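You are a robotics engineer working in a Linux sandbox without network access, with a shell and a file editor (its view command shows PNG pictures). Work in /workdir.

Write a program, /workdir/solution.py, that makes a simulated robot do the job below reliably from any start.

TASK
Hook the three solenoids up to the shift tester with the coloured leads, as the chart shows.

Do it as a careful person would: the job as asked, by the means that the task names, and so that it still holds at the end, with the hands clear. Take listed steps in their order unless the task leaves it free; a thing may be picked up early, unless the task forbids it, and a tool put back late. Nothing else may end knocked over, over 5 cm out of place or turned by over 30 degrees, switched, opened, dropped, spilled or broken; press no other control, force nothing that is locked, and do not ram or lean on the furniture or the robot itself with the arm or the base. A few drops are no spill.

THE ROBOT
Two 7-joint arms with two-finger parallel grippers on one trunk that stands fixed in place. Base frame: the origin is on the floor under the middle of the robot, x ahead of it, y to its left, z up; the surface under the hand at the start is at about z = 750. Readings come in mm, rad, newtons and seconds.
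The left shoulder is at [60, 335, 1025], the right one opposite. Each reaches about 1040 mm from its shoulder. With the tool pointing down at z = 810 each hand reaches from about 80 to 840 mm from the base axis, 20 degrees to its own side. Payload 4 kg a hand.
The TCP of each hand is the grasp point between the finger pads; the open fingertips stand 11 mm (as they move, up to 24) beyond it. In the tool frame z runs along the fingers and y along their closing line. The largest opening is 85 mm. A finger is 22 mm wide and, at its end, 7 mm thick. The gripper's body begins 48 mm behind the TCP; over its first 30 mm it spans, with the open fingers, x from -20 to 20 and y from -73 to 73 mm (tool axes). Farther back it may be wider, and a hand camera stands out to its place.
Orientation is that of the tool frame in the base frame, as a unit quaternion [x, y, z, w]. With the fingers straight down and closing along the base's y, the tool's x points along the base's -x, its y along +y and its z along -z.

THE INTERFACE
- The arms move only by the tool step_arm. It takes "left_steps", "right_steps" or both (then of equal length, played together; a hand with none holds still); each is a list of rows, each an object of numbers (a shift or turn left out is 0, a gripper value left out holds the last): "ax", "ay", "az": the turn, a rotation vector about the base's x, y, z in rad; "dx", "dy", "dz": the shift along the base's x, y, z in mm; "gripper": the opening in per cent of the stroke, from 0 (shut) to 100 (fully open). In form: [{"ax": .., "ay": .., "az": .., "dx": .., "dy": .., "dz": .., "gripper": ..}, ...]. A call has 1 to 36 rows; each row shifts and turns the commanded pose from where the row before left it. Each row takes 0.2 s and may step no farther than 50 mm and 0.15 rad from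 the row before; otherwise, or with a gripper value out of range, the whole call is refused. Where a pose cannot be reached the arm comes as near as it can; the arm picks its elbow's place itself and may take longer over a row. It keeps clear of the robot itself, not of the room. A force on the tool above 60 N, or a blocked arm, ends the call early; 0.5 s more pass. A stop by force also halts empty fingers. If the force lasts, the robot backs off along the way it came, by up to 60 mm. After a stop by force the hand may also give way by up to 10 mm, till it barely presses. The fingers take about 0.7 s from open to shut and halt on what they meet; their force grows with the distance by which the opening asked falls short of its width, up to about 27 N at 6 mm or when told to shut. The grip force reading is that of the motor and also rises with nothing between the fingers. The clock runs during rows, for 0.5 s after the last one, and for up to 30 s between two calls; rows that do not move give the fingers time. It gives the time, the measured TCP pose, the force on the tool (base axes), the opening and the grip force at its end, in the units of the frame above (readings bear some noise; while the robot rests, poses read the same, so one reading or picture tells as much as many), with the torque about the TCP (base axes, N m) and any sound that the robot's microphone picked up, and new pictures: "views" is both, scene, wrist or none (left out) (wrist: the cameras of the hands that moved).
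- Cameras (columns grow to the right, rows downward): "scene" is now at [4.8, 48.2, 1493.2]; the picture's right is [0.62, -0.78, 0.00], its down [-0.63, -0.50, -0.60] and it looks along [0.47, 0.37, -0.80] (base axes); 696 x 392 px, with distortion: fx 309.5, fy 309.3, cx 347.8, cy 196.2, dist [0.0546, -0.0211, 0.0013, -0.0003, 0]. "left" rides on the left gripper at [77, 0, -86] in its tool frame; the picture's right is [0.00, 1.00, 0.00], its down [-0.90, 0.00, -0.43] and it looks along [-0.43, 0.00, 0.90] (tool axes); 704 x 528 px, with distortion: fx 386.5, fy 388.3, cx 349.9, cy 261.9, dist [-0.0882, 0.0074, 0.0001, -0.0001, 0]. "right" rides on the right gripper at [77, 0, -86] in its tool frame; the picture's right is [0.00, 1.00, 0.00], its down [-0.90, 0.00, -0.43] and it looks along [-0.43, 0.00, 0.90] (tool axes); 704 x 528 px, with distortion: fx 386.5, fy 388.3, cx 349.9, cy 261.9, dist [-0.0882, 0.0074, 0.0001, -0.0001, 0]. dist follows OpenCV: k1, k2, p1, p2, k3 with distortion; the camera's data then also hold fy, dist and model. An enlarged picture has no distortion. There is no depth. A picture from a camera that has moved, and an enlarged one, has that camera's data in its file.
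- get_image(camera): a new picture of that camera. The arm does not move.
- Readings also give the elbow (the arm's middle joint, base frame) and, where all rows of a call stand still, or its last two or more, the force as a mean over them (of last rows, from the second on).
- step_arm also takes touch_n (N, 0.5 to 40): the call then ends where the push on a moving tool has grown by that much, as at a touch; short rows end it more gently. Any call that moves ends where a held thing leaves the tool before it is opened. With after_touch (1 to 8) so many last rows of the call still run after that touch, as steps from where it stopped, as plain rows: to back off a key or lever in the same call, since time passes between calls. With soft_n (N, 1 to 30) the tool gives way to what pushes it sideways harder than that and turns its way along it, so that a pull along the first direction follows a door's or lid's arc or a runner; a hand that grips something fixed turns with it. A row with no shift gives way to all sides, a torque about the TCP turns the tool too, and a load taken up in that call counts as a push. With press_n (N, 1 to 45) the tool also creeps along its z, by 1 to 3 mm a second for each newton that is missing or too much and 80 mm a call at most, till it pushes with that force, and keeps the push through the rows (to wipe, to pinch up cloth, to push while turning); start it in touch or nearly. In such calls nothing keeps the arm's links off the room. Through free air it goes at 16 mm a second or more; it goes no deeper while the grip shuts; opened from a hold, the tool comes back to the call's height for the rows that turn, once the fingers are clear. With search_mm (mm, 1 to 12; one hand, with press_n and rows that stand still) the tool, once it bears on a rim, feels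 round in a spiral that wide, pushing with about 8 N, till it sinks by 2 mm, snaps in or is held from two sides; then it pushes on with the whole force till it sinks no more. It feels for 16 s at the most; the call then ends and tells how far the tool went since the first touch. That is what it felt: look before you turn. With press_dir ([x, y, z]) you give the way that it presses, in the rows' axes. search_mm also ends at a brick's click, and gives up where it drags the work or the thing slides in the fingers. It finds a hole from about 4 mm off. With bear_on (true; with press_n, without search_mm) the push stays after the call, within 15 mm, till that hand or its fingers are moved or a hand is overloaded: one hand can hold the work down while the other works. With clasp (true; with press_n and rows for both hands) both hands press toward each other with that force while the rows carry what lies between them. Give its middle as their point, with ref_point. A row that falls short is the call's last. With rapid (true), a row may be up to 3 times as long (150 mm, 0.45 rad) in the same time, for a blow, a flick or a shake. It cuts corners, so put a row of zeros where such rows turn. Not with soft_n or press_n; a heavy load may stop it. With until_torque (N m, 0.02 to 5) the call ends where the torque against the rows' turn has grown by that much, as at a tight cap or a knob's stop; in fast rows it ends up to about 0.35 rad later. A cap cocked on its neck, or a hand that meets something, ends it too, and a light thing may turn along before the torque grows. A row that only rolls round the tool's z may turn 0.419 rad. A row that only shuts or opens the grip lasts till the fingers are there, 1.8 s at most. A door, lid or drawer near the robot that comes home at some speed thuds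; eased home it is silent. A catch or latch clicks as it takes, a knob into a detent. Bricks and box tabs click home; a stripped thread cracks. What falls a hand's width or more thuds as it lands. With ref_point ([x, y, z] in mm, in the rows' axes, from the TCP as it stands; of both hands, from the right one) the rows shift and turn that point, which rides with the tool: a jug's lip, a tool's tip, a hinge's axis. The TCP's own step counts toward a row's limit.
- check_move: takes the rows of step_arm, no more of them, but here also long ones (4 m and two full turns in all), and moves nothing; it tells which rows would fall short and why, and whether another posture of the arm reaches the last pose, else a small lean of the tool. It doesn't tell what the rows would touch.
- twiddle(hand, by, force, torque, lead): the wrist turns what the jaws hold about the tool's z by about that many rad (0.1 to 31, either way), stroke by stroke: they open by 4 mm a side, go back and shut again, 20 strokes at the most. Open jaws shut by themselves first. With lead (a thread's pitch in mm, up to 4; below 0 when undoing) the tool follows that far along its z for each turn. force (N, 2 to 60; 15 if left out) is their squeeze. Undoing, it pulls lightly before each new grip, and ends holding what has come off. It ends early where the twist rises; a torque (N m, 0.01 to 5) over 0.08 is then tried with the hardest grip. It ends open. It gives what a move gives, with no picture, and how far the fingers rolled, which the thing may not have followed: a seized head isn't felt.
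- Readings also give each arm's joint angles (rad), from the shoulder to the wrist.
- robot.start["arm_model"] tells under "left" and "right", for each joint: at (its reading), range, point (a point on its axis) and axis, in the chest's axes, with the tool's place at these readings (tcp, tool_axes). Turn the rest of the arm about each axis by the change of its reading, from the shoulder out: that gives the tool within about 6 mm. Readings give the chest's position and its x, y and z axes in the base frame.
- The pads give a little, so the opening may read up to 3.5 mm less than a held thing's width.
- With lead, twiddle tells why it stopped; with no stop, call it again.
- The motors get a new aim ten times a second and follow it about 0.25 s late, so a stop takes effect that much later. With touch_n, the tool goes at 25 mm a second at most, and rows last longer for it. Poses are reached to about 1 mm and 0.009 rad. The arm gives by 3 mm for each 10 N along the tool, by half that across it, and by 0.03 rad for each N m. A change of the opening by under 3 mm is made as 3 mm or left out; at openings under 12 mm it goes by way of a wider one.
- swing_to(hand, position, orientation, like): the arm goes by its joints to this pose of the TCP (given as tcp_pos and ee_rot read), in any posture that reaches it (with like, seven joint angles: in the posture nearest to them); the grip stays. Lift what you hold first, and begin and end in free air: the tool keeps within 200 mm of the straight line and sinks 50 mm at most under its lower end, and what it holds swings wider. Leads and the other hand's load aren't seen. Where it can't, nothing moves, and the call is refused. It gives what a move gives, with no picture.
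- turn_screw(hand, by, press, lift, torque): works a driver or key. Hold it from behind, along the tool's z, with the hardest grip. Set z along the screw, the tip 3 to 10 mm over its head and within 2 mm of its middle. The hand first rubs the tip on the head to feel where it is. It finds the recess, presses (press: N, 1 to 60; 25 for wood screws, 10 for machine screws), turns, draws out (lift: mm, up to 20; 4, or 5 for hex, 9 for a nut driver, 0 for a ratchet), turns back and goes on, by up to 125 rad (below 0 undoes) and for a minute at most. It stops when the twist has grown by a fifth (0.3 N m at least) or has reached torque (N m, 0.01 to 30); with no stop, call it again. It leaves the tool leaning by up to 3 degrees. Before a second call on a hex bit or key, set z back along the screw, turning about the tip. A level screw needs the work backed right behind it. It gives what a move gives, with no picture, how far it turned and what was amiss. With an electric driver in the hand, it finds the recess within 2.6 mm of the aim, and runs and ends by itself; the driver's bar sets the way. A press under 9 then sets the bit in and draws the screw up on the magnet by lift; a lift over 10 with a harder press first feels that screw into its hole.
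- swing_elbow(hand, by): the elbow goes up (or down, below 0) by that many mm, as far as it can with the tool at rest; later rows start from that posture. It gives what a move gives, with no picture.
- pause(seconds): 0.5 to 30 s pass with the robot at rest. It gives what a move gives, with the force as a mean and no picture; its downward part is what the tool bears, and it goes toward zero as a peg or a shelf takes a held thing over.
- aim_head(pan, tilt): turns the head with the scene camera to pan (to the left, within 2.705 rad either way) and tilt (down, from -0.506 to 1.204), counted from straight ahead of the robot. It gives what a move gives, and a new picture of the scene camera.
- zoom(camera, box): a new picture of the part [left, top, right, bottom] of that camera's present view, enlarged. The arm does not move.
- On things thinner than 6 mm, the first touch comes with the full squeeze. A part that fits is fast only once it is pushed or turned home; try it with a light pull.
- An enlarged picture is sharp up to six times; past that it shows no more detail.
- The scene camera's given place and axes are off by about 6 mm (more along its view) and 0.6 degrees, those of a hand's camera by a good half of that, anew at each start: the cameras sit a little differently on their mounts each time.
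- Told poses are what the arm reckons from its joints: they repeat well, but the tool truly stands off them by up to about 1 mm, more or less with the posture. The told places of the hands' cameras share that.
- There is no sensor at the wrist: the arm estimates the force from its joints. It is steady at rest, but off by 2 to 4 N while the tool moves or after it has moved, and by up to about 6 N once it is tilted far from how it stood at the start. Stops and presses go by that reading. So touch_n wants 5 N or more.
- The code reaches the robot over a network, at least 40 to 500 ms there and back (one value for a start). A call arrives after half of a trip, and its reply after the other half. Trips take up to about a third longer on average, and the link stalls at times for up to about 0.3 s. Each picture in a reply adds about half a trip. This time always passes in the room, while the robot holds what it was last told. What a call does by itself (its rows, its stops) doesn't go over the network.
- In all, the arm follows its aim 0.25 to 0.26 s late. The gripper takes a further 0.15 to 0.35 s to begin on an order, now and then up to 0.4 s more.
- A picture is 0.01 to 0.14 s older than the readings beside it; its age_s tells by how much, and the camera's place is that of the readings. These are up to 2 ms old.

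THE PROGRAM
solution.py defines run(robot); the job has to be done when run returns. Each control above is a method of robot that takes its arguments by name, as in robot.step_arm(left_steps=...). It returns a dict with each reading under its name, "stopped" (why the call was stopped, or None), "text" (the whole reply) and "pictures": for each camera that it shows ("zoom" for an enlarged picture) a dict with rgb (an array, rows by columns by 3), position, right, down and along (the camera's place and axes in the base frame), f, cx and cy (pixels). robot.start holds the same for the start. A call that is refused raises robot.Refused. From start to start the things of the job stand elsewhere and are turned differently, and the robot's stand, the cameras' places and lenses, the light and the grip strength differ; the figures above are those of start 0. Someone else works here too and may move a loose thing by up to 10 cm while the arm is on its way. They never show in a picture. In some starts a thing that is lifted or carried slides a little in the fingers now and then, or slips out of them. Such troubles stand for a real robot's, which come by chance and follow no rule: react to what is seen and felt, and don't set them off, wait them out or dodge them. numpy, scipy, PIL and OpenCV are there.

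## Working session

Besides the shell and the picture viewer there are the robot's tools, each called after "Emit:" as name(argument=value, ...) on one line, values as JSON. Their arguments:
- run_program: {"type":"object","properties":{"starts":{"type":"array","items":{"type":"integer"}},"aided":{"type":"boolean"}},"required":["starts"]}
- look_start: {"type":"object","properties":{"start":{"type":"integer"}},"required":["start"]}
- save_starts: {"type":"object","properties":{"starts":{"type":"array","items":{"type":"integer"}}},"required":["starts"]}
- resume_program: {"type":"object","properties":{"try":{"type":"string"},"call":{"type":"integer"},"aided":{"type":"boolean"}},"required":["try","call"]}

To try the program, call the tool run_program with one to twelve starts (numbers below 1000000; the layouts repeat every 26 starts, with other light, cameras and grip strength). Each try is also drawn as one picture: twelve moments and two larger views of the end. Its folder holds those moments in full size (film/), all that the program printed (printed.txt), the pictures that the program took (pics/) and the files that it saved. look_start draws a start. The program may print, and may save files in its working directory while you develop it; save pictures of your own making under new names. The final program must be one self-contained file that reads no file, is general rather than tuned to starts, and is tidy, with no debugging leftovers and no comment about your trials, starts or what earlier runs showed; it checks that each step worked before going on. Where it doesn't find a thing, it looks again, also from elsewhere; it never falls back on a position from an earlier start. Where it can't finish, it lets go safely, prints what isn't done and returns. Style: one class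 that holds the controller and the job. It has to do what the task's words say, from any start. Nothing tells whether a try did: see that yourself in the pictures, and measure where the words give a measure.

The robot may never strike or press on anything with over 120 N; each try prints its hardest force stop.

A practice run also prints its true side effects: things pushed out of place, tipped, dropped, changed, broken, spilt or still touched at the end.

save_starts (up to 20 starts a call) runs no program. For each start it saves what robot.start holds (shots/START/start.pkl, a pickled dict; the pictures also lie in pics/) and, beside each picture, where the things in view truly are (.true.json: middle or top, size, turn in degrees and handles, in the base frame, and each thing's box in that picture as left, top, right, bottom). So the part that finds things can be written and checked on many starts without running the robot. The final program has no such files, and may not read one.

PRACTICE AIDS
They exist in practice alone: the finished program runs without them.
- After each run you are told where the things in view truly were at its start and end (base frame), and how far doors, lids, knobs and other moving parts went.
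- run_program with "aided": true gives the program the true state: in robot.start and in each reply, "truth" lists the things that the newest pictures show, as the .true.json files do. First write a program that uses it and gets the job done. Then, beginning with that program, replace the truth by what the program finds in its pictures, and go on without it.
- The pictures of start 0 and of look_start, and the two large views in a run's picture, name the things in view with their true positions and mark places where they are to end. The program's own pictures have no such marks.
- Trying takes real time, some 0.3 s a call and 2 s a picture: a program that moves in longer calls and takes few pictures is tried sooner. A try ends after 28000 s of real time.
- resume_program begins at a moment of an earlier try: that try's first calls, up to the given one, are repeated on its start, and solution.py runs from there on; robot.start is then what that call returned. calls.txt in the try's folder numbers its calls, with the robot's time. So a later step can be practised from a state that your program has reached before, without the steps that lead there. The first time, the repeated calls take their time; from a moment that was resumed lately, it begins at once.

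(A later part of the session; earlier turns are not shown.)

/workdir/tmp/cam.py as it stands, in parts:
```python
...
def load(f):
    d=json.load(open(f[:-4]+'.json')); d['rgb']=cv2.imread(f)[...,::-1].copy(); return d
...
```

```bash
cd /workdir; cat tmp/lib0.py; cat tmp/cam.py; cat tmp/v.py; cat tmp/mont.py; cat solution.py; nproc; free -g
```

```text
import numpy as np, cv2, pickle
from scipy.spatial.transform import Rotation as Rot
np.set_printoptions(precision=2,suppress=True,linewidth=170)
DOWN=np.diag([-1.,1,-1])
def tool(yaw=0,pitch=0):
    return Rot.from_euler('z',yaw).as_matrix()@Rot.from_euler('y',-pitch).as_matrix()@DOWN
class J:
    def __init__(s,r): s.r=r; s.st=r.start; s.n=0
    def pose(s,h='left'): return np.array(s.st[h+'_tcp_pos']),Rot.from_quat(s.st[h+'_ee_rot']).as_matrix()
    def log(s,tag):
        s.n+=1; st=s.st
        extra=[l for l in st['text'].split('\n') if not l.startswith(('left_','right_','time','chest','head','left joints','right joints')) and l]
        print(s.n,tag,'t',st['time'],'p',st['left_tcp_pos'],'F',st['left_force'],'w',st['left_gripper_width'],st['left_finger_force'],'q',np.array(st['left_joint angles']),st['stopped'],extra)
    def move(s,p,R,grip=None,h='left',v=35,tag='move',**k):
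        p0,R0=s.pose(h); d=np.array(p)-p0; w=Rot.from_matrix(R@R0.T).as_rotvec()
        n=int(max(1,np.ceil(np.linalg.norm(d)/v),np.ceil(np.linalg.norm(w)/.12)))
        row=dict(zip(['dx','dy','dz','ax','ay','az'],map(float,np.r_[d,w]/n)))
        if grip is not None: row['gripper']=grip
        s.st=s.r.step_arm(**{h+'_steps':[row]*n+[{}]},**k); s.log(tag+str(np.round(p,1)))
    def rows(s,rows,tag='rows',**k):
        s.st=s.r.step_arm(left_steps=rows,**k); s.log(tag)
    def zoom(s,b,c='left'):
        z=s.r.zoom(camera=c,box=b); s.n+=1; return z['pictures']['zoom']
    def truth(s,name):
        s.st=s.r.get_image(camera='scene'); s.n+=1
        for t in s.st.get('truth',[]):
            if t['name']==name: print(t); return t
        s.st=s.r.get_image(camera='left'); s.n+=1
        for t in s.st.get('truth',[]):
            if t['name']==name: print(t); return t
import numpy as np,cv2,json
def load(f):
    d=json.load(open(f[:-4]+'.json')); d['rgb']=cv2.imread(f)[...,::-1].copy(); return d
class Cam:
    def __init__(s,d):
        if isinstance(d,str): d=load(d)
        s.d=d; s.p=np.array(d['position'],float); R=np.array([d['right'],d['down'],d['along']],float).T
        u,_,v=np.linalg.svd(R); s.R=u@v
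        s.K=np.array([[d['f'],0,d['cx']],[0,d.get('fy',d['f']),d['cy']],[0,0,1.]]); s.dist=np.array(d.get('dist',[0]*5),float); s.rgb=d['rgb']
    def proj(s,P):
        P=np.asarray(P,float); Q=(P.reshape(-1,3)-s.p)@s.R
        return cv2.projectPoints(Q,np.zeros(3),np.zeros(3),s.K,s.dist)[0].reshape(P.shape[:-1]+(2,))
    def ray(s,uv):
        n=cv2.undistortPoints(np.asarray(uv,float).reshape(-1,1,2),s.K,s.dist).reshape(-1,2)
        r=np.c_[n,np.ones(len(n))]@s.R.T; return r/np.linalg.norm(r,axis=1,keepdims=True)
    def ortho(s,o,u,v,w,h,res):
        a,b=np.meshgrid((np.arange(int(w/res))+.5)*res-w/2,(np.arange(int(h/res))+.5)*res-h/2)
        P=np.array(o)+a[...,None]*np.array(u)+b[...,None]*np.array(v)
        Q=(P-s.p)@s.R; x=Q[...,0]/Q[...,2]; y=Q[...,1]/Q[...,2]; r=x*x+y*y; k=1+s.dist[0]*r+s.dist[1]*r*r
        return cv2.remap(s.rgb,(x*k*s.K[0,0]+s.K[0,2]).astype('f4'),(y*k*s.K[1,1]+s.K[1,2]).astype('f4'),cv2.INTER_CUBIC)
def tri(obs):
    A=np.zeros((3,3));b=np.zeros(3)
    for c,uv in obs:
        r=c.ray(uv)[0]; M=np.eye(3)-np.outer(r,r); A+=M;b+=M@c.p
    X=np.linalg.solve(A,b); return X.round(1),[np.round(c.proj(X)-uv,1) for c,uv in obs]
def grid(im,res,step=5):
    im=im.copy();h,w=im.shape[:2]
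    for k in range(-60,61):
        x=int(round(w/2+k*step/res-.5));y=int(round(h/2+k*step/res-.5))
        if 0<=x<w: im[::4,x]=(0,255,255) if k else (255,0,255); cv2.putText(im,str(k*step),(x+1,10),0,0.3,(0,255,255),1)
        if 0<=y<h: im[y,::4]=(0,255,255) if k else (255,0,255); cv2.putText(im,str(k*step),(1,y-1),0,0.3,(0,255,255),1)
    return im
import sys,cv2,glob
sys.path.insert(0,'/workdir/tmp')
from mont import mont
# v.py rundir cols scale nums...
d=sys.argv[1]; cols=int(sys.argv[2]); sc=float(sys.argv[3])
fs=[]
for n in sys.argv[4:]:
    fs+= [f for f in sorted(glob.glob(f'{d}/pics/{n}*.png')) if 'scene' not in f or 'scene' in n]
ims=[cv2.imread(f) if 'scene' in f else cv2.imread(f)[::-1,::-1].copy() for f in fs]
mont(ims,'/workdir/tmp/v.png',cols,sc,[f.split('/')[-1] for f in fs])
import cv2,numpy as np,sys
def mont(files,out,cols=3,scale=1.0,labels=None):
    ims=[cv2.imread(f) if isinstance(f,str) else f for f in files]
    ims=[cv2.resize(i,None,fx=scale,fy=scale,interpolation=cv2.INTER_AREA if scale<1 else cv2.INTER_CUBIC) for i in ims]
    h=max(i.shape[0] for i in ims);w=max(i.shape[1] for i in ims)
    rows=(len(ims)+cols-1)//cols
    M=np.zeros((rows*h,cols*w,3),np.uint8)
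    for k,i in enumerate(ims):
        r,c=divmod(k,cols);M[r*h:r*h+i.shape[0],c*w:c*w+i.shape[1]]=i
        if labels: cv2.putText(M,str(labels[k]),(c*w+4,r*h+16),0,0.5,(0,255,255),1)
    cv2.imwrite(out,M)
if __name__=='__main__':
    mont(sys.argv[4:],sys.argv[1],int(sys.argv[2]),float(sys.argv[3]),[f.split('/')[-1] for f in sys.argv[4:]])
import numpy as np, cv2, pickle
from scipy.spatial.transform import Rotation as Rot
np.set_printoptions(precision=2,suppress=True,linewidth=170)
DOWN=np.diag([-1.,1,-1])
def tool(yaw=0,pitch=0):
    return Rot.from_euler('z',yaw).as_matrix()@Rot.from_euler('y',-pitch).as_matrix()@DOWN
class J:
    def __init__(s,r): s.r=r; s.st=r.start; s.n=0
    def pose(s,h='left'): return np.array(s.st[h+'_tcp_pos']),Rot.from_quat(s.st[h+'_ee_rot']).as_matrix()
    def log(s,tag):
        s.n+=1; st=s.st
        extra=[l for l in st['text'].split('\n') if not l.startswith(('left_','right_','time','chest','head','left joints','right joints')) and l]
        print(s.n,tag,'t',st['time'],'p',st['left_tcp_pos'],'F',st['left_force'],'w',st['left_gripper_width'],st['left_finger_force'],'q',np.array(st['left_joint angles']),st['stopped'],extra)
    def move(s,p,R,grip=None,h='left',v=35,tag='move',**k):
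        p0,R0=s.pose(h); d=np.array(p)-p0; w=Rot.from_matrix(R@R0.T).as_rotvec()
        n=int(max(1,np.ceil(np.linalg.norm(d)/v),np.ceil(np.linalg.norm(w)/.12)))
        row=dict(zip(['dx','dy','dz','ax','ay','az'],map(float,np.r_[d,w]/n)))
        if grip is not None: row['gripper']=grip
        s.st=s.r.step_arm(**{h+'_steps':[row]*n+[{}]},**k); s.log(tag+str(np.round(p,1)))
    def rows(s,rows,tag='rows',**k):
        s.st=s.r.step_arm(left_steps=rows,**k); s.log(tag)
    def zoom(s,b,c='left'):
        z=s.r.zoom(camera=c,box=b); s.n+=1; return z['pictures']['zoom']
    def truth(s,name):
        s.st=s.r.get_image(camera='scene'); s.n+=1
        for t in s.st.get('truth',[]):
            if t['name']==name: print(t); return t
        s.st=s.r.get_image(camera='left'); s.n+=1
        for t in s.st.get('truth',[]):
            if t['name']==name: print(t); return t
def run(robot):
    j=J(robot); P=0.26
    j.log=lambda t:None
    j.move([330,-380,1080],DOWN,h='right')
    j.st=robot.swing_to(hand='left',position=[450,420,1080],orientation=list(Rot.from_matrix(tool(0,.52)).as_quat()),like=[-1.,.6,-1.,1.8,-2.3,-1.1,-.4])
    print(j.st['time'],j.st['left_joint angles'],j.st['left_elbow'])
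    v=robot.get_image(camera='left')['pictures']['left']
    for y in (200,400,600):
        j.move([430,y,1080],tool(0,.17),views='wrist')
    print(j.st['left_joint angles'],j.st['left_elbow'])
    s=robot.aim_head(pan=0.35,tilt=0.62)
    robot.zoom(camera='scene',box=[232,130,464,261])
2
               total        used        free      shared  buff/cache   available
Mem:               3           0           3           0           0           3
Swap:              0           0           0
```

View /workdir/start0/pics/000_scene.png

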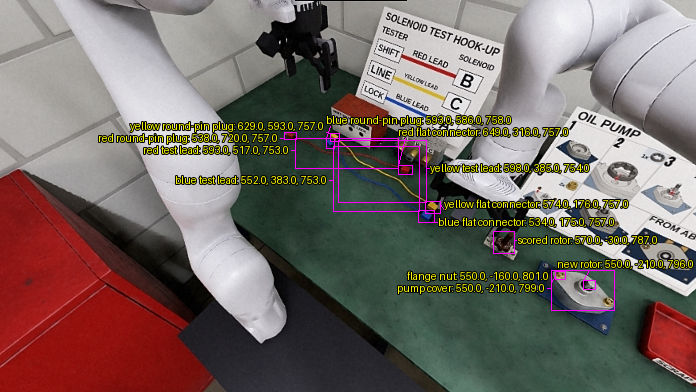

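```bash
cd /workdir; ls runs/010_start0/pics runs/004_start0/pics runs/007_start0/pics; python3 tmp/v.py runs/010_start0 2 1.0 00 | head; ls runs/010_start0
```

```text
runs/004_start0/pics:
000_left.json
000_left.png
000_right.json
000_right.png
000_scene.json
000_scene.png
002_left.json
002_left.png
002_scene.json
002_scene.png
003_zoom.json
003_zoom.png
004_left.json
004_left.png
004_scene.json
004_scene.png
005_zoom.json
005_zoom.png
006_zoom.json
006_zoom.png
007_left.json
007_left.png
007_scene.json
007_scene.png
008_left.json
008_left.png
008_scene.json
008_scene.png
009_zoom.json
009_zoom.png
010_left.json
010_left.png
010_scene.json
010_scene.png
011_zoom.json
011_zoom.png
015_left.json
015_left.png
015_scene.json
015_scene.png
016_zoom.json
016_zoom.png

runs/007_start0/pics:
049_zoom.json
049_zoom.png
066_zoom.json
066_zoom.png
086_zoom.json
086_zoom.png
087_scene.json
087_scene.png
088_left.json
088_left.png
088_scene.json
088_scene.png
089_zoom.json
089_zoom.png
091_left.json
091_left.png
091_scene.json
091_scene.png
092_left.json
092_left.png
092_scene.json
092_scene.png
093_scene.json
093_scene.png
094_scene.json
094_scene.png

runs/010_start0/pics:
000_left.json
000_left.png
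000_right.json
000_right.png
000_scene.json
000_scene.png
004_left.json
004_left.png
005_left.json
005_left.png
006_left.json
006_left.png
008_left.json
008_left.png
009_scene.json
009_scene.png
010_zoom.json
010_zoom.png
calls.txt
film
film.png
pics
printed.txt
solution.py
```

```bash
cd /workdir; python3 tmp/v.py runs/010_start0 2 1.0 004 005 006 008; cp tmp/v.png tmp/v1.png; python3 tmp/v.py runs/004_start0 3 0.8 002 003 004 005 006 007 008 009 010 011 015 016
```

```text
(no output)
```

View /workdir/tmp/v1.png

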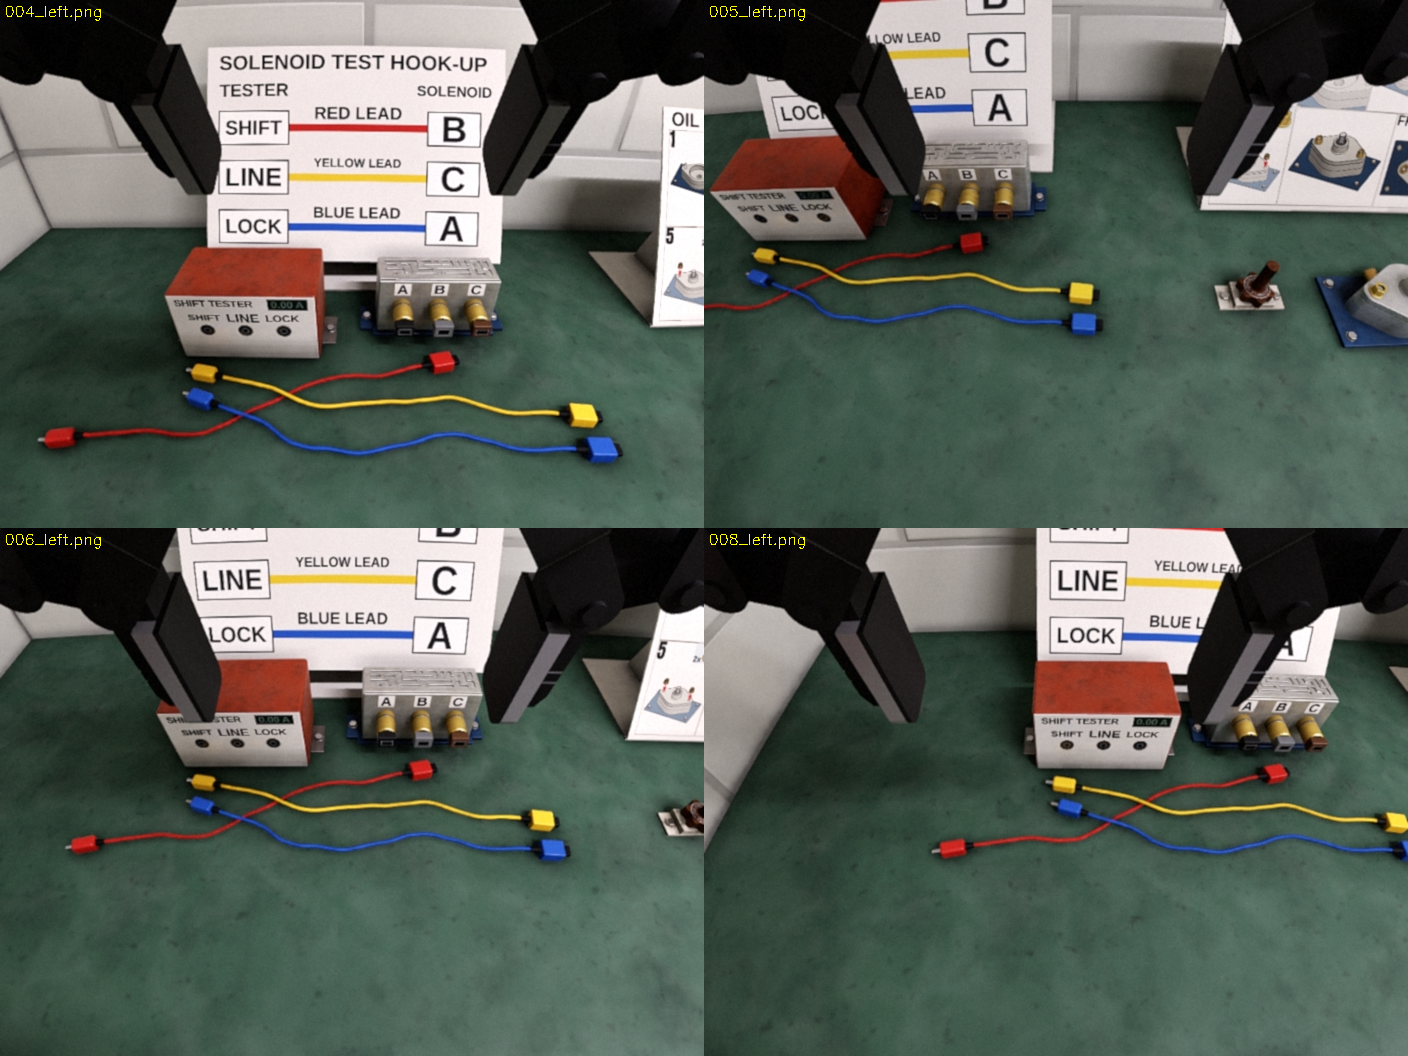

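View /workdir/tmp/v.png

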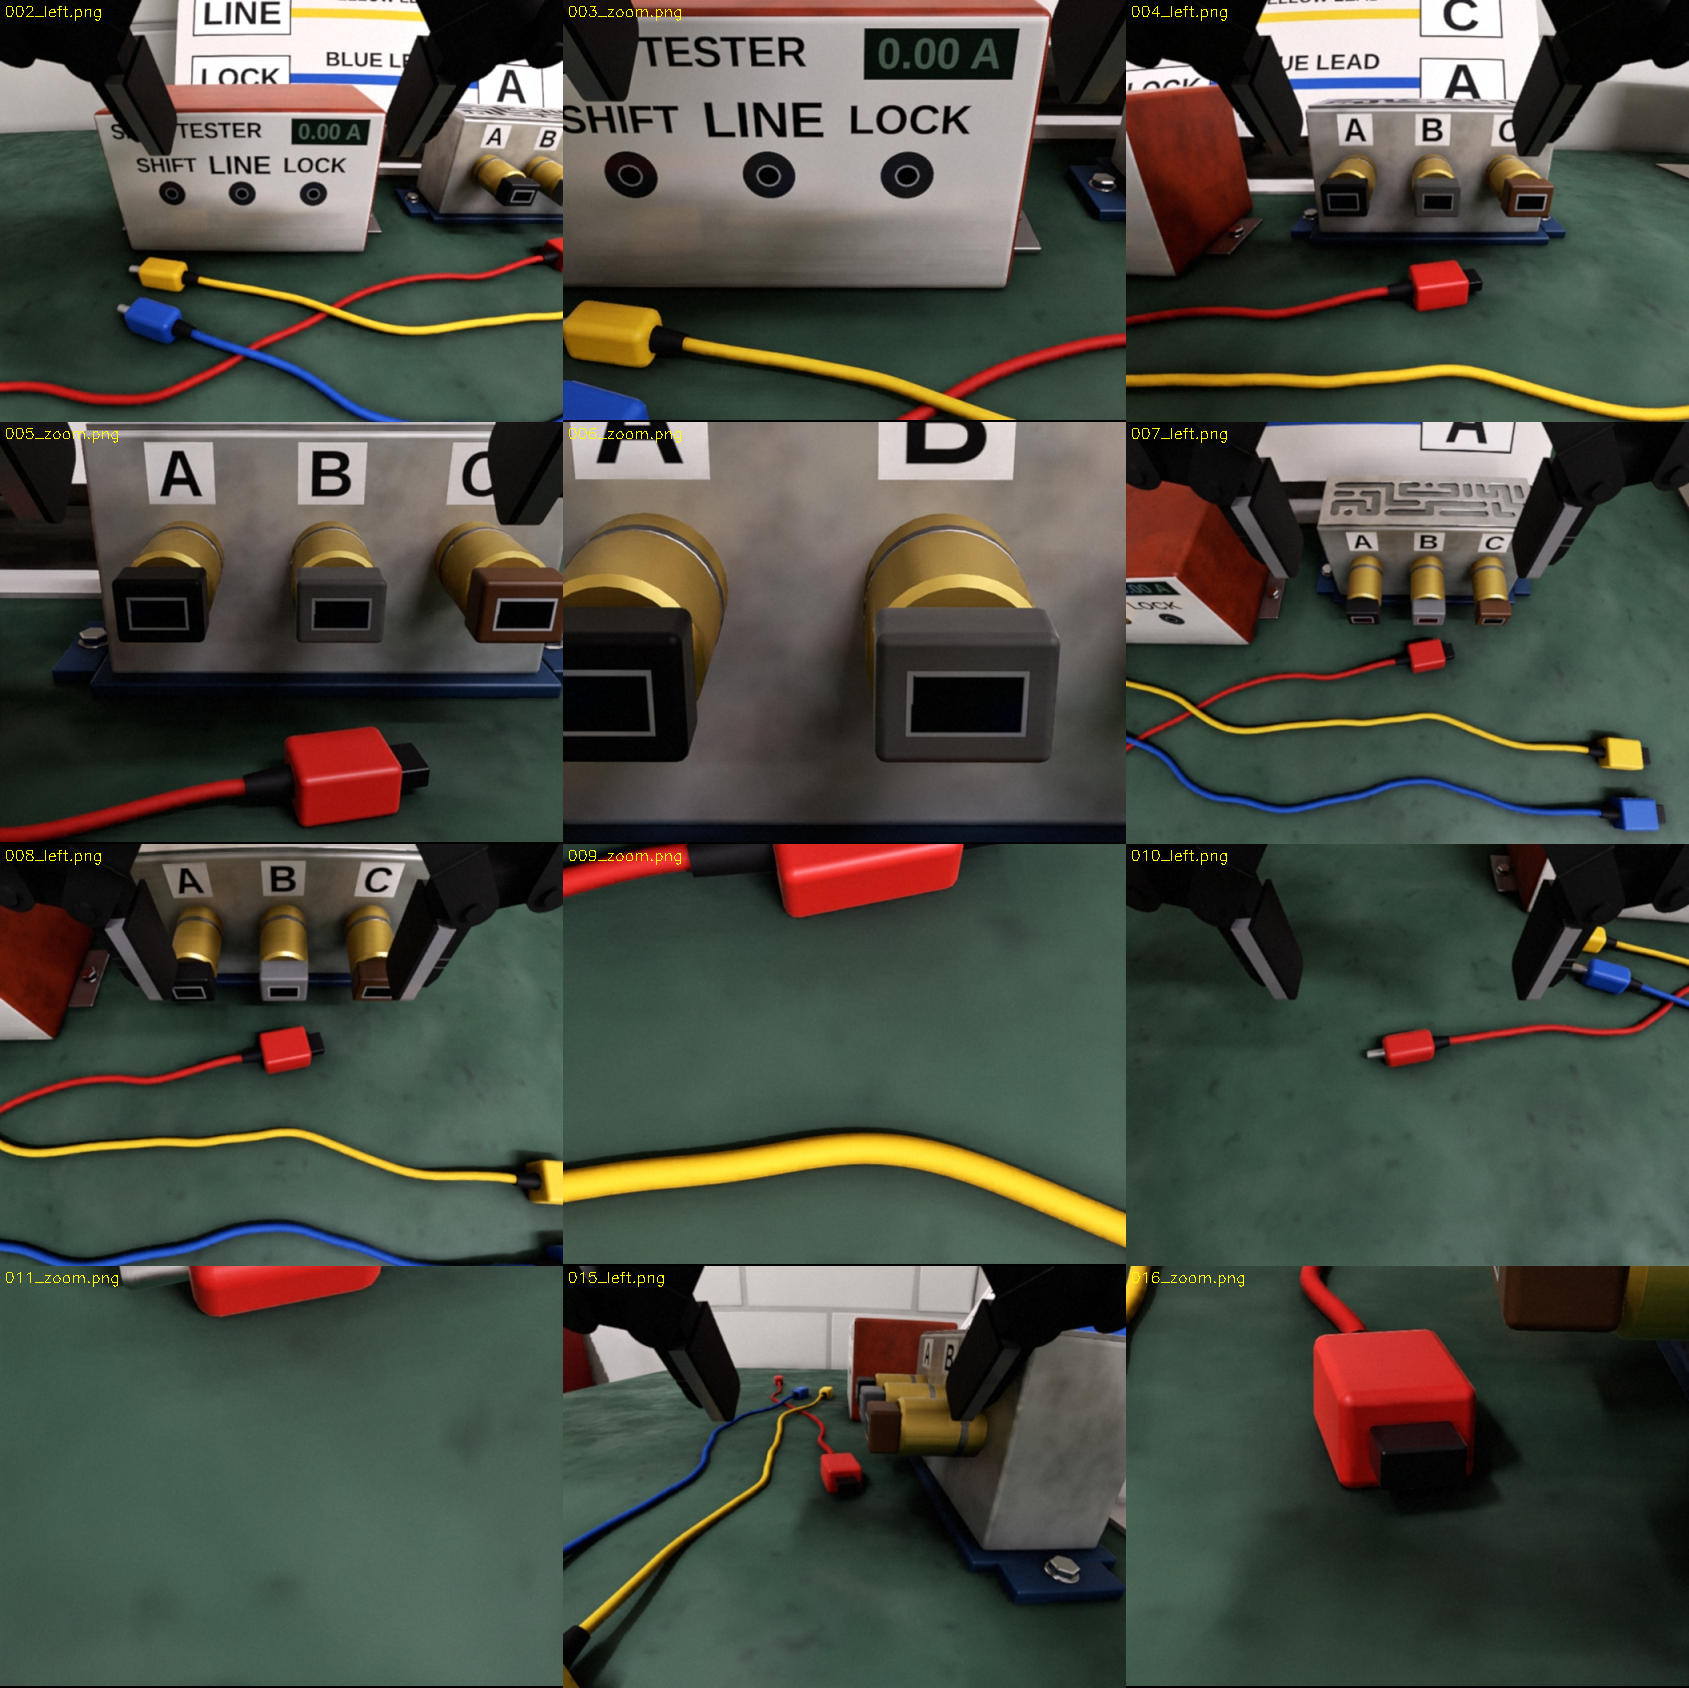

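```bash
cd /workdir; ls runs/005_start0/pics/*.png runs/006_start0/pics/*.png | grep -v scene; python3 tmp/v.py runs/007_start0 3 0.8 049 066 086 088 089 091; cp tmp/v.png tmp/v1.png; python3 tmp/v.py runs/005_start0 3 0.8 01 02
```

```text
runs/005_start0/pics/000_left.png
runs/005_start0/pics/000_right.png
runs/005_start0/pics/005_left.png
runs/005_start0/pics/013_left.png
runs/005_start0/pics/016_left.png
runs/005_start0/pics/017_left.png
runs/005_start0/pics/018_left.png
runs/005_start0/pics/019_left.png
runs/005_start0/pics/020_zoom.png
runs/005_start0/pics/021_left.png
runs/005_start0/pics/022_left.png
runs/005_start0/pics/023_left.png
runs/005_start0/pics/024_zoom.png
runs/005_start0/pics/025_left.png
runs/005_start0/pics/026_zoom.png
runs/005_start0/pics/027_left.png
runs/005_start0/pics/028_left.png
runs/005_start0/pics/029_left.png
runs/006_start0/pics/037_left.png
runs/006_start0/pics/038_left.png
runs/006_start0/pics/040_left.png
runs/006_start0/pics/041_zoom.png
runs/006_start0/pics/043_left.png
runs/006_start0/pics/045_left.png
runs/006_start0/pics/046_zoom.png
runs/006_start0/pics/064_zoom.png
runs/006_start0/pics/077_zoom.png
runs/006_start0/pics/079_left.png
runs/006_start0/pics/080_zoom.png
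runs/006_start0/pics/081_left.png
runs/006_start0/pics/082_left.png
runs/006_start0/pics/083_left.png
```

View /workdir/tmp/v1.png

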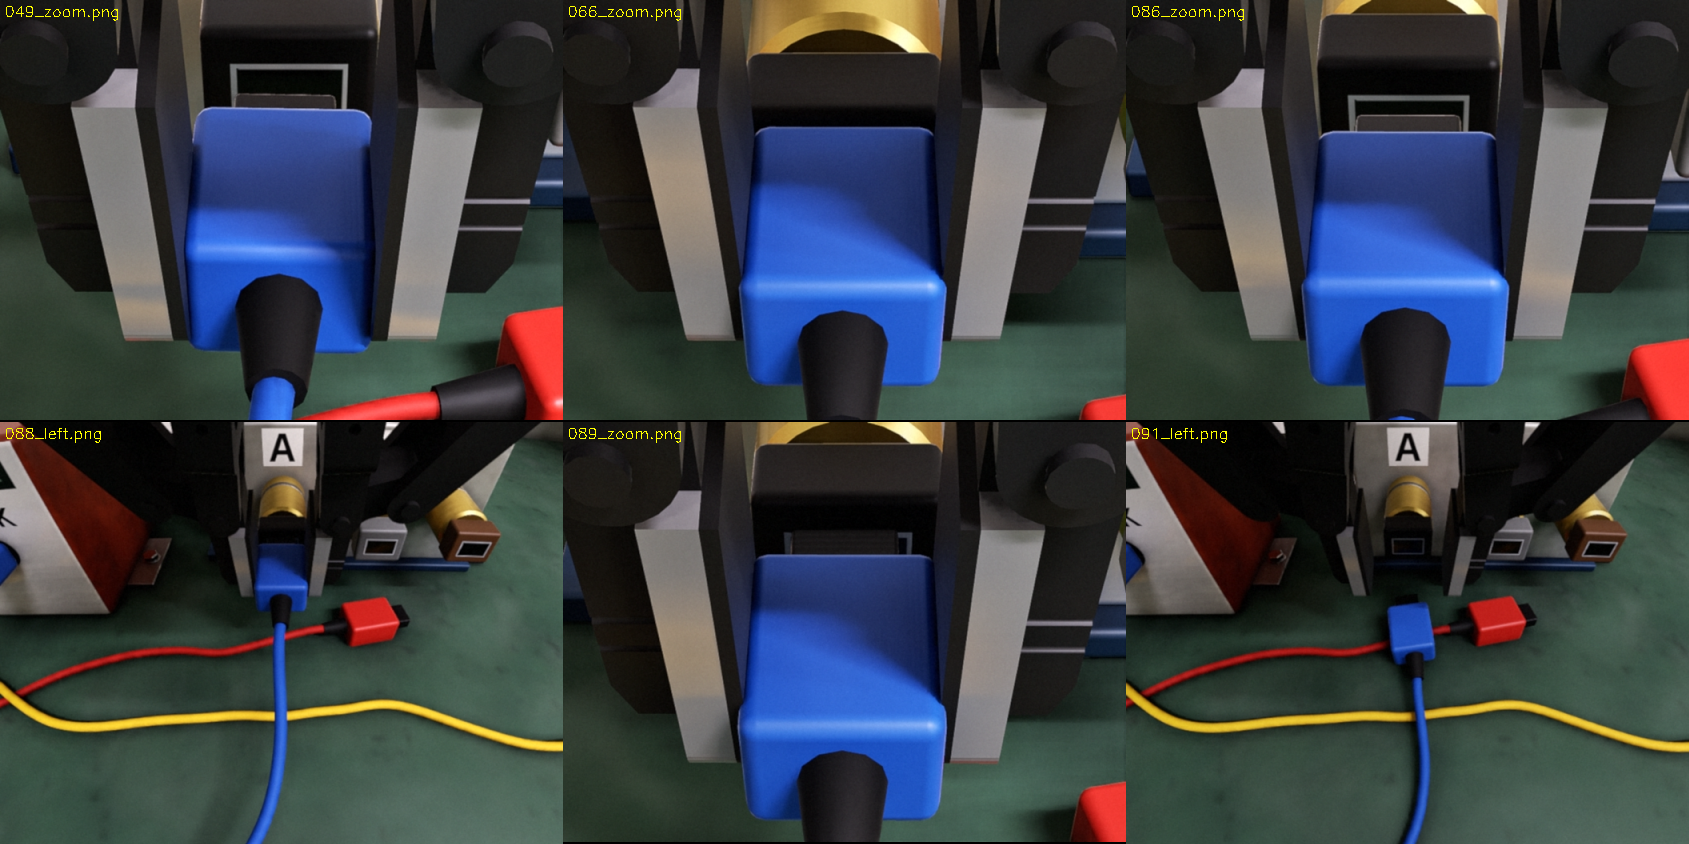

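View /workdir/tmp/v.png

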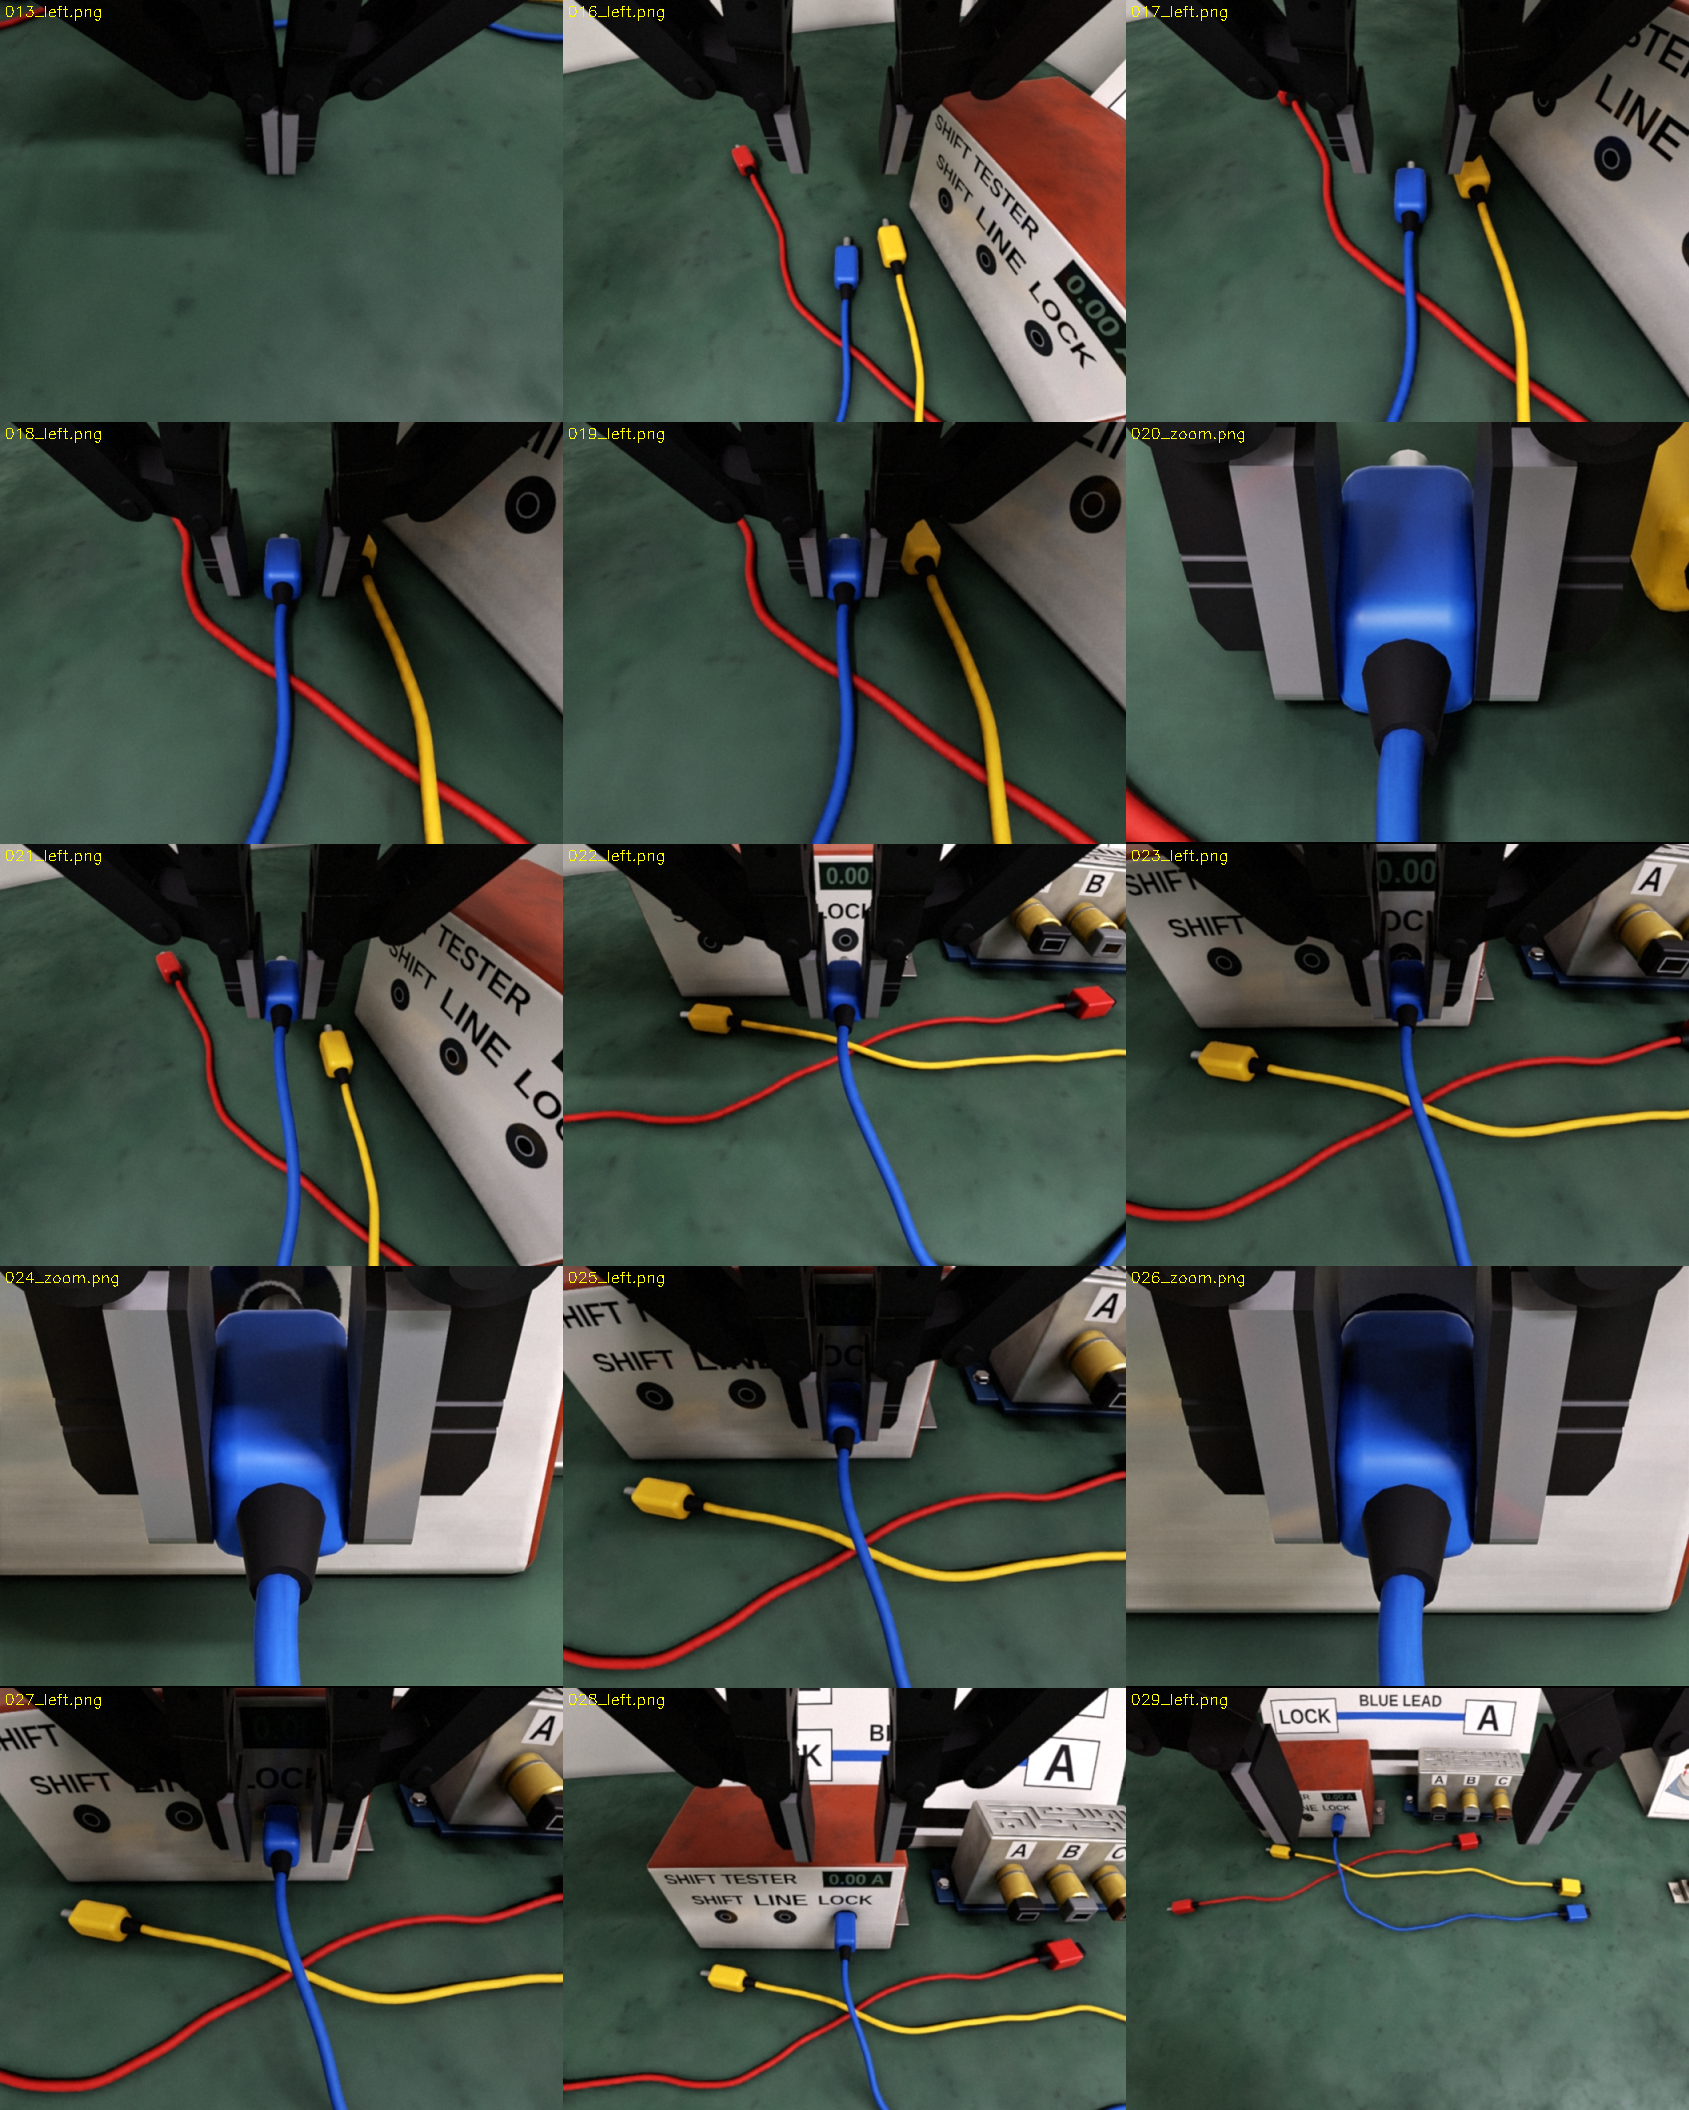

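```bash
cd /workdir; grep -h -i -E "stop|touch" runs/005_start0/printed.txt runs/006_start0/printed.txt runs/007_start0/printed.txt | cut -c1-700 | head -12; cat runs/007_start0/pics/049_zoom.json; python3 - <<'E'
import pickle
s=pickle.load(open('shots/0/start.pkl','rb'))
print(s.keys()); print({k:v for k,v in s['pictures']['left'].items() if k!='rgb'})
print([ (j['range']) for j in s['arm_model']['left']['joints']] if 'joints' in s['arm_model']['left'] else s['arm_model']['left'])
E
head -c 700 shots/0/pics/000_scene.true.json
```

```text
4 move[450 400 760] t 20.2 p [449.4, 399.6, 776.5] F [-0.5, -0.9, 3.8] w 15.0 0.5 q [-0.42  0.6  -0.27  2.28 -1.79 -0.1  -1.11] stopped in row 11 (left hand): the force on the tool changed by as much as was asked; the commanded pose now lies on the row's line, as far along as the tool got ["left joints allow a turn about the tool's z of: [4.363, -3.142]", "stopped in row 11 (left hand): the force on the tool changed by as much as was asked; the commanded pose now lies on the row's line, as far along as the tool got"]
6 move[450 400 760] t 24.6 p [450.0, 400.2, 774.4] F [1.4, 0.3, 2.9] w 15.0 0.1 q [-0.68  0.79 -0.74  2.   -2.28 -0.69 -0.63] stopped in row 11 (left hand): the force on the tool changed by as much as was asked; the commanded pose now lies on the row's line, as far along as the tool got ["left joints allow a turn about the tool's z of: [4.014, -3.142]", "stopped in row 11 (left hand): the force on the tool changed by as much as was asked; the commanded pose now lies on the row's line, as far along as the tool got"]
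8 move[450 400 760] t 29.1 p [449.9, 399.7, 773.3] F [1.3, -0.1, 1.5] w 35.7 1.0 q [-0.67  0.79 -0.74  2.   -2.28 -0.69 -0.63] stopped in row 12 (left hand): the force on the tool changed by as much as was asked; the commanded pose now lies on the row's line, as far along as the tool got ["left joints allow a turn about the tool's z of: [4.014, -3.142]", "stopped in row 12 (left hand): the force on the tool changed by as much as was asked; the commanded pose now lies on the row's line, as far along as the tool got"]
10 move[450 400 760] t 32.9 p [449.9, 400.3, 774.0] F [1.6, -0.9, 1.4] w 0.0 19.5 q [-0.68  0.79 -0.74  2.01 -2.29 -0.68 -0.61] stopped in row 11 (left hand): the force on the tool changed by as much as was asked; the commanded pose now lies on the row's line, as far along as the tool got ["left joints allow a turn about the tool's z of: [4.014, -3.142]", "stopped in row 11 (left hand): the force on the tool changed by as much as was asked; the commanded pose now lies on the row's line, as far along as the tool got"]
21 rows t 52.9 p [639.1, 500.6, 819.0] F [-0.7, -0.3, 0.6] w 15.0 27.4 q [-0.74  0.96 -0.82  1.44 -2.33 -0.88 -0.25] stopped in row 3 (left hand): it sank and bears again, or is held from two sides; the commanded pose is now the measured one ["left joints allow a turn about the tool's z of: [3.491, -3.316]", 'the left tool went since the first touch: [7.9, 0.3, 1.0]', 'heard: snap', 'stopped in row 3 (left hand): it sank and bears again, or is held from two sides; the commanded pose is now the measured one']
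37 rows t 121.3 p [633.8, 359.8, 819.3] F [-11.6, 1.3, 11.9] w 19.9 26.9 q [-0.45  0.83 -0.67  1.64 -2.3  -0.68 -0.62] None ['the left tool went since the first touch: [2.3, -0.9, -0.4]']
{"position": [525.6, 360.8, 883.2], "right": [-0.0007, 1.0, 0.0022], "down": [0.7609, -0.001, 0.6489], "along": [0.6489, 0.0022, -0.7609], "f": 1510.2, "cx": 343.6, "cy": -86.3, "age_s": 0.131}dict_keys(['stopped', 'text', 'time', 'left_tcp_pos', 'left_ee_rot', 'left_force', 'left_torque', 'left_gripper_width', 'left_finger_force', 'left_joint angles', 'left_elbow', 'right_tcp_pos', 'right_ee_rot', 'right_force', 'right_torque', 'right_gripper_width', 'right_finger_force', 'right_joint angles', 'right_elbow', 'chest position', 'chest axes', 'head pan, tilt', 'pictures', 'arm_model'])
{'position': array([ 335.7,  468.3, 1226.1]), 'right': array([-1.4e-03,  1.0e+00, -7.0e-04]), 'down': array([0.9009, 0.0015, 0.4341]), 'along': array([ 0.4341,  0.    , -0.9009]), 'f': 386.5, 'cx': 349.9, 'cy': 261.9, 'fy': 388.3, 'dist': array([-0.0882,  0.0074,  0.0001, -0.0001,  0.    ]), 'model': 'radial', 'age_s': 0.128}
{'at': [0.08203, 0.15673, 0.56566, 1.40429, -0.08692, 1.60239, -2.66704], 'range': [[-3.05433, 3.05433], [-2.19911, 2.19911], [-3.05433, 3.05433], [0.03491, 2.53073], [-3.05433, 3.05433], [-2.04204, 2.04204], [-3.05433, 3.05433]], 'point': [[60.0, 330.0, -128.4], [60.4, 335.4, 0.0], [93.7, 339.0, 207.8], [129.3, 330.7, 415.1], [317.5, 420.3, 421.6], [411.7, 468.6, 425.1], [412.3, 468.2, 257.7]], 'axis': [[0.0, 0.0, -1.0], [0.082, 0.9966, 0.0], [0.1556, -0.0128, 0.9877], [-0.4584, 0.8848, 0.0837], [0.8887, 0.4572, 0.0337], [-0.4574, 0.8893, -0.0031], [0.0033, -0.0018, -1.0]], 'slides': [False, False, False, False, False, False, False], 'tcp': [412.8, 467.9, 115.6], 'tool_axes': [[-1.0,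 -0.0006, -0.0033], [-0.0005, 1.0, -0.0018], [0.0033, -0.0018, -1.0]]}
{"time_s": 0.0, "things": [{"name": "red test lead", "centre": [593.0, 517.0, 753.0], "corners": [[543.0, 698.0, 757.0], [645.0, 337.0, 757.0], [645.0, 337.0, 757.0], [543.0, 698.0, 757.0]], "top_z": 757.0, "box": [295, 138, 398, 168]}, {"name": "red round-pin plug", "centre": [538.0, 720.0, 757.0], "size": [15.0, 15.0, 48.0], "yaw": 12.0, "tilt": 90, "foot_top_z": [750.0, 765.0], "box": [284, 132, 296, 139]}, {"name": "red flat connector", "centre": [649.0, 316.0, 757.0], "size": [20.0, 15.0, 47.0], "yaw": -168.0, "tilt": 90, "foot_top_z": [750.0, 765.0], "box": [398, 165, 412, 174]}, {"name": "yellow test lead", "centre": [598.0, 385.0, 754.0], "corners": [[576.0, 197.0, 757.0], [576.0, 19
```

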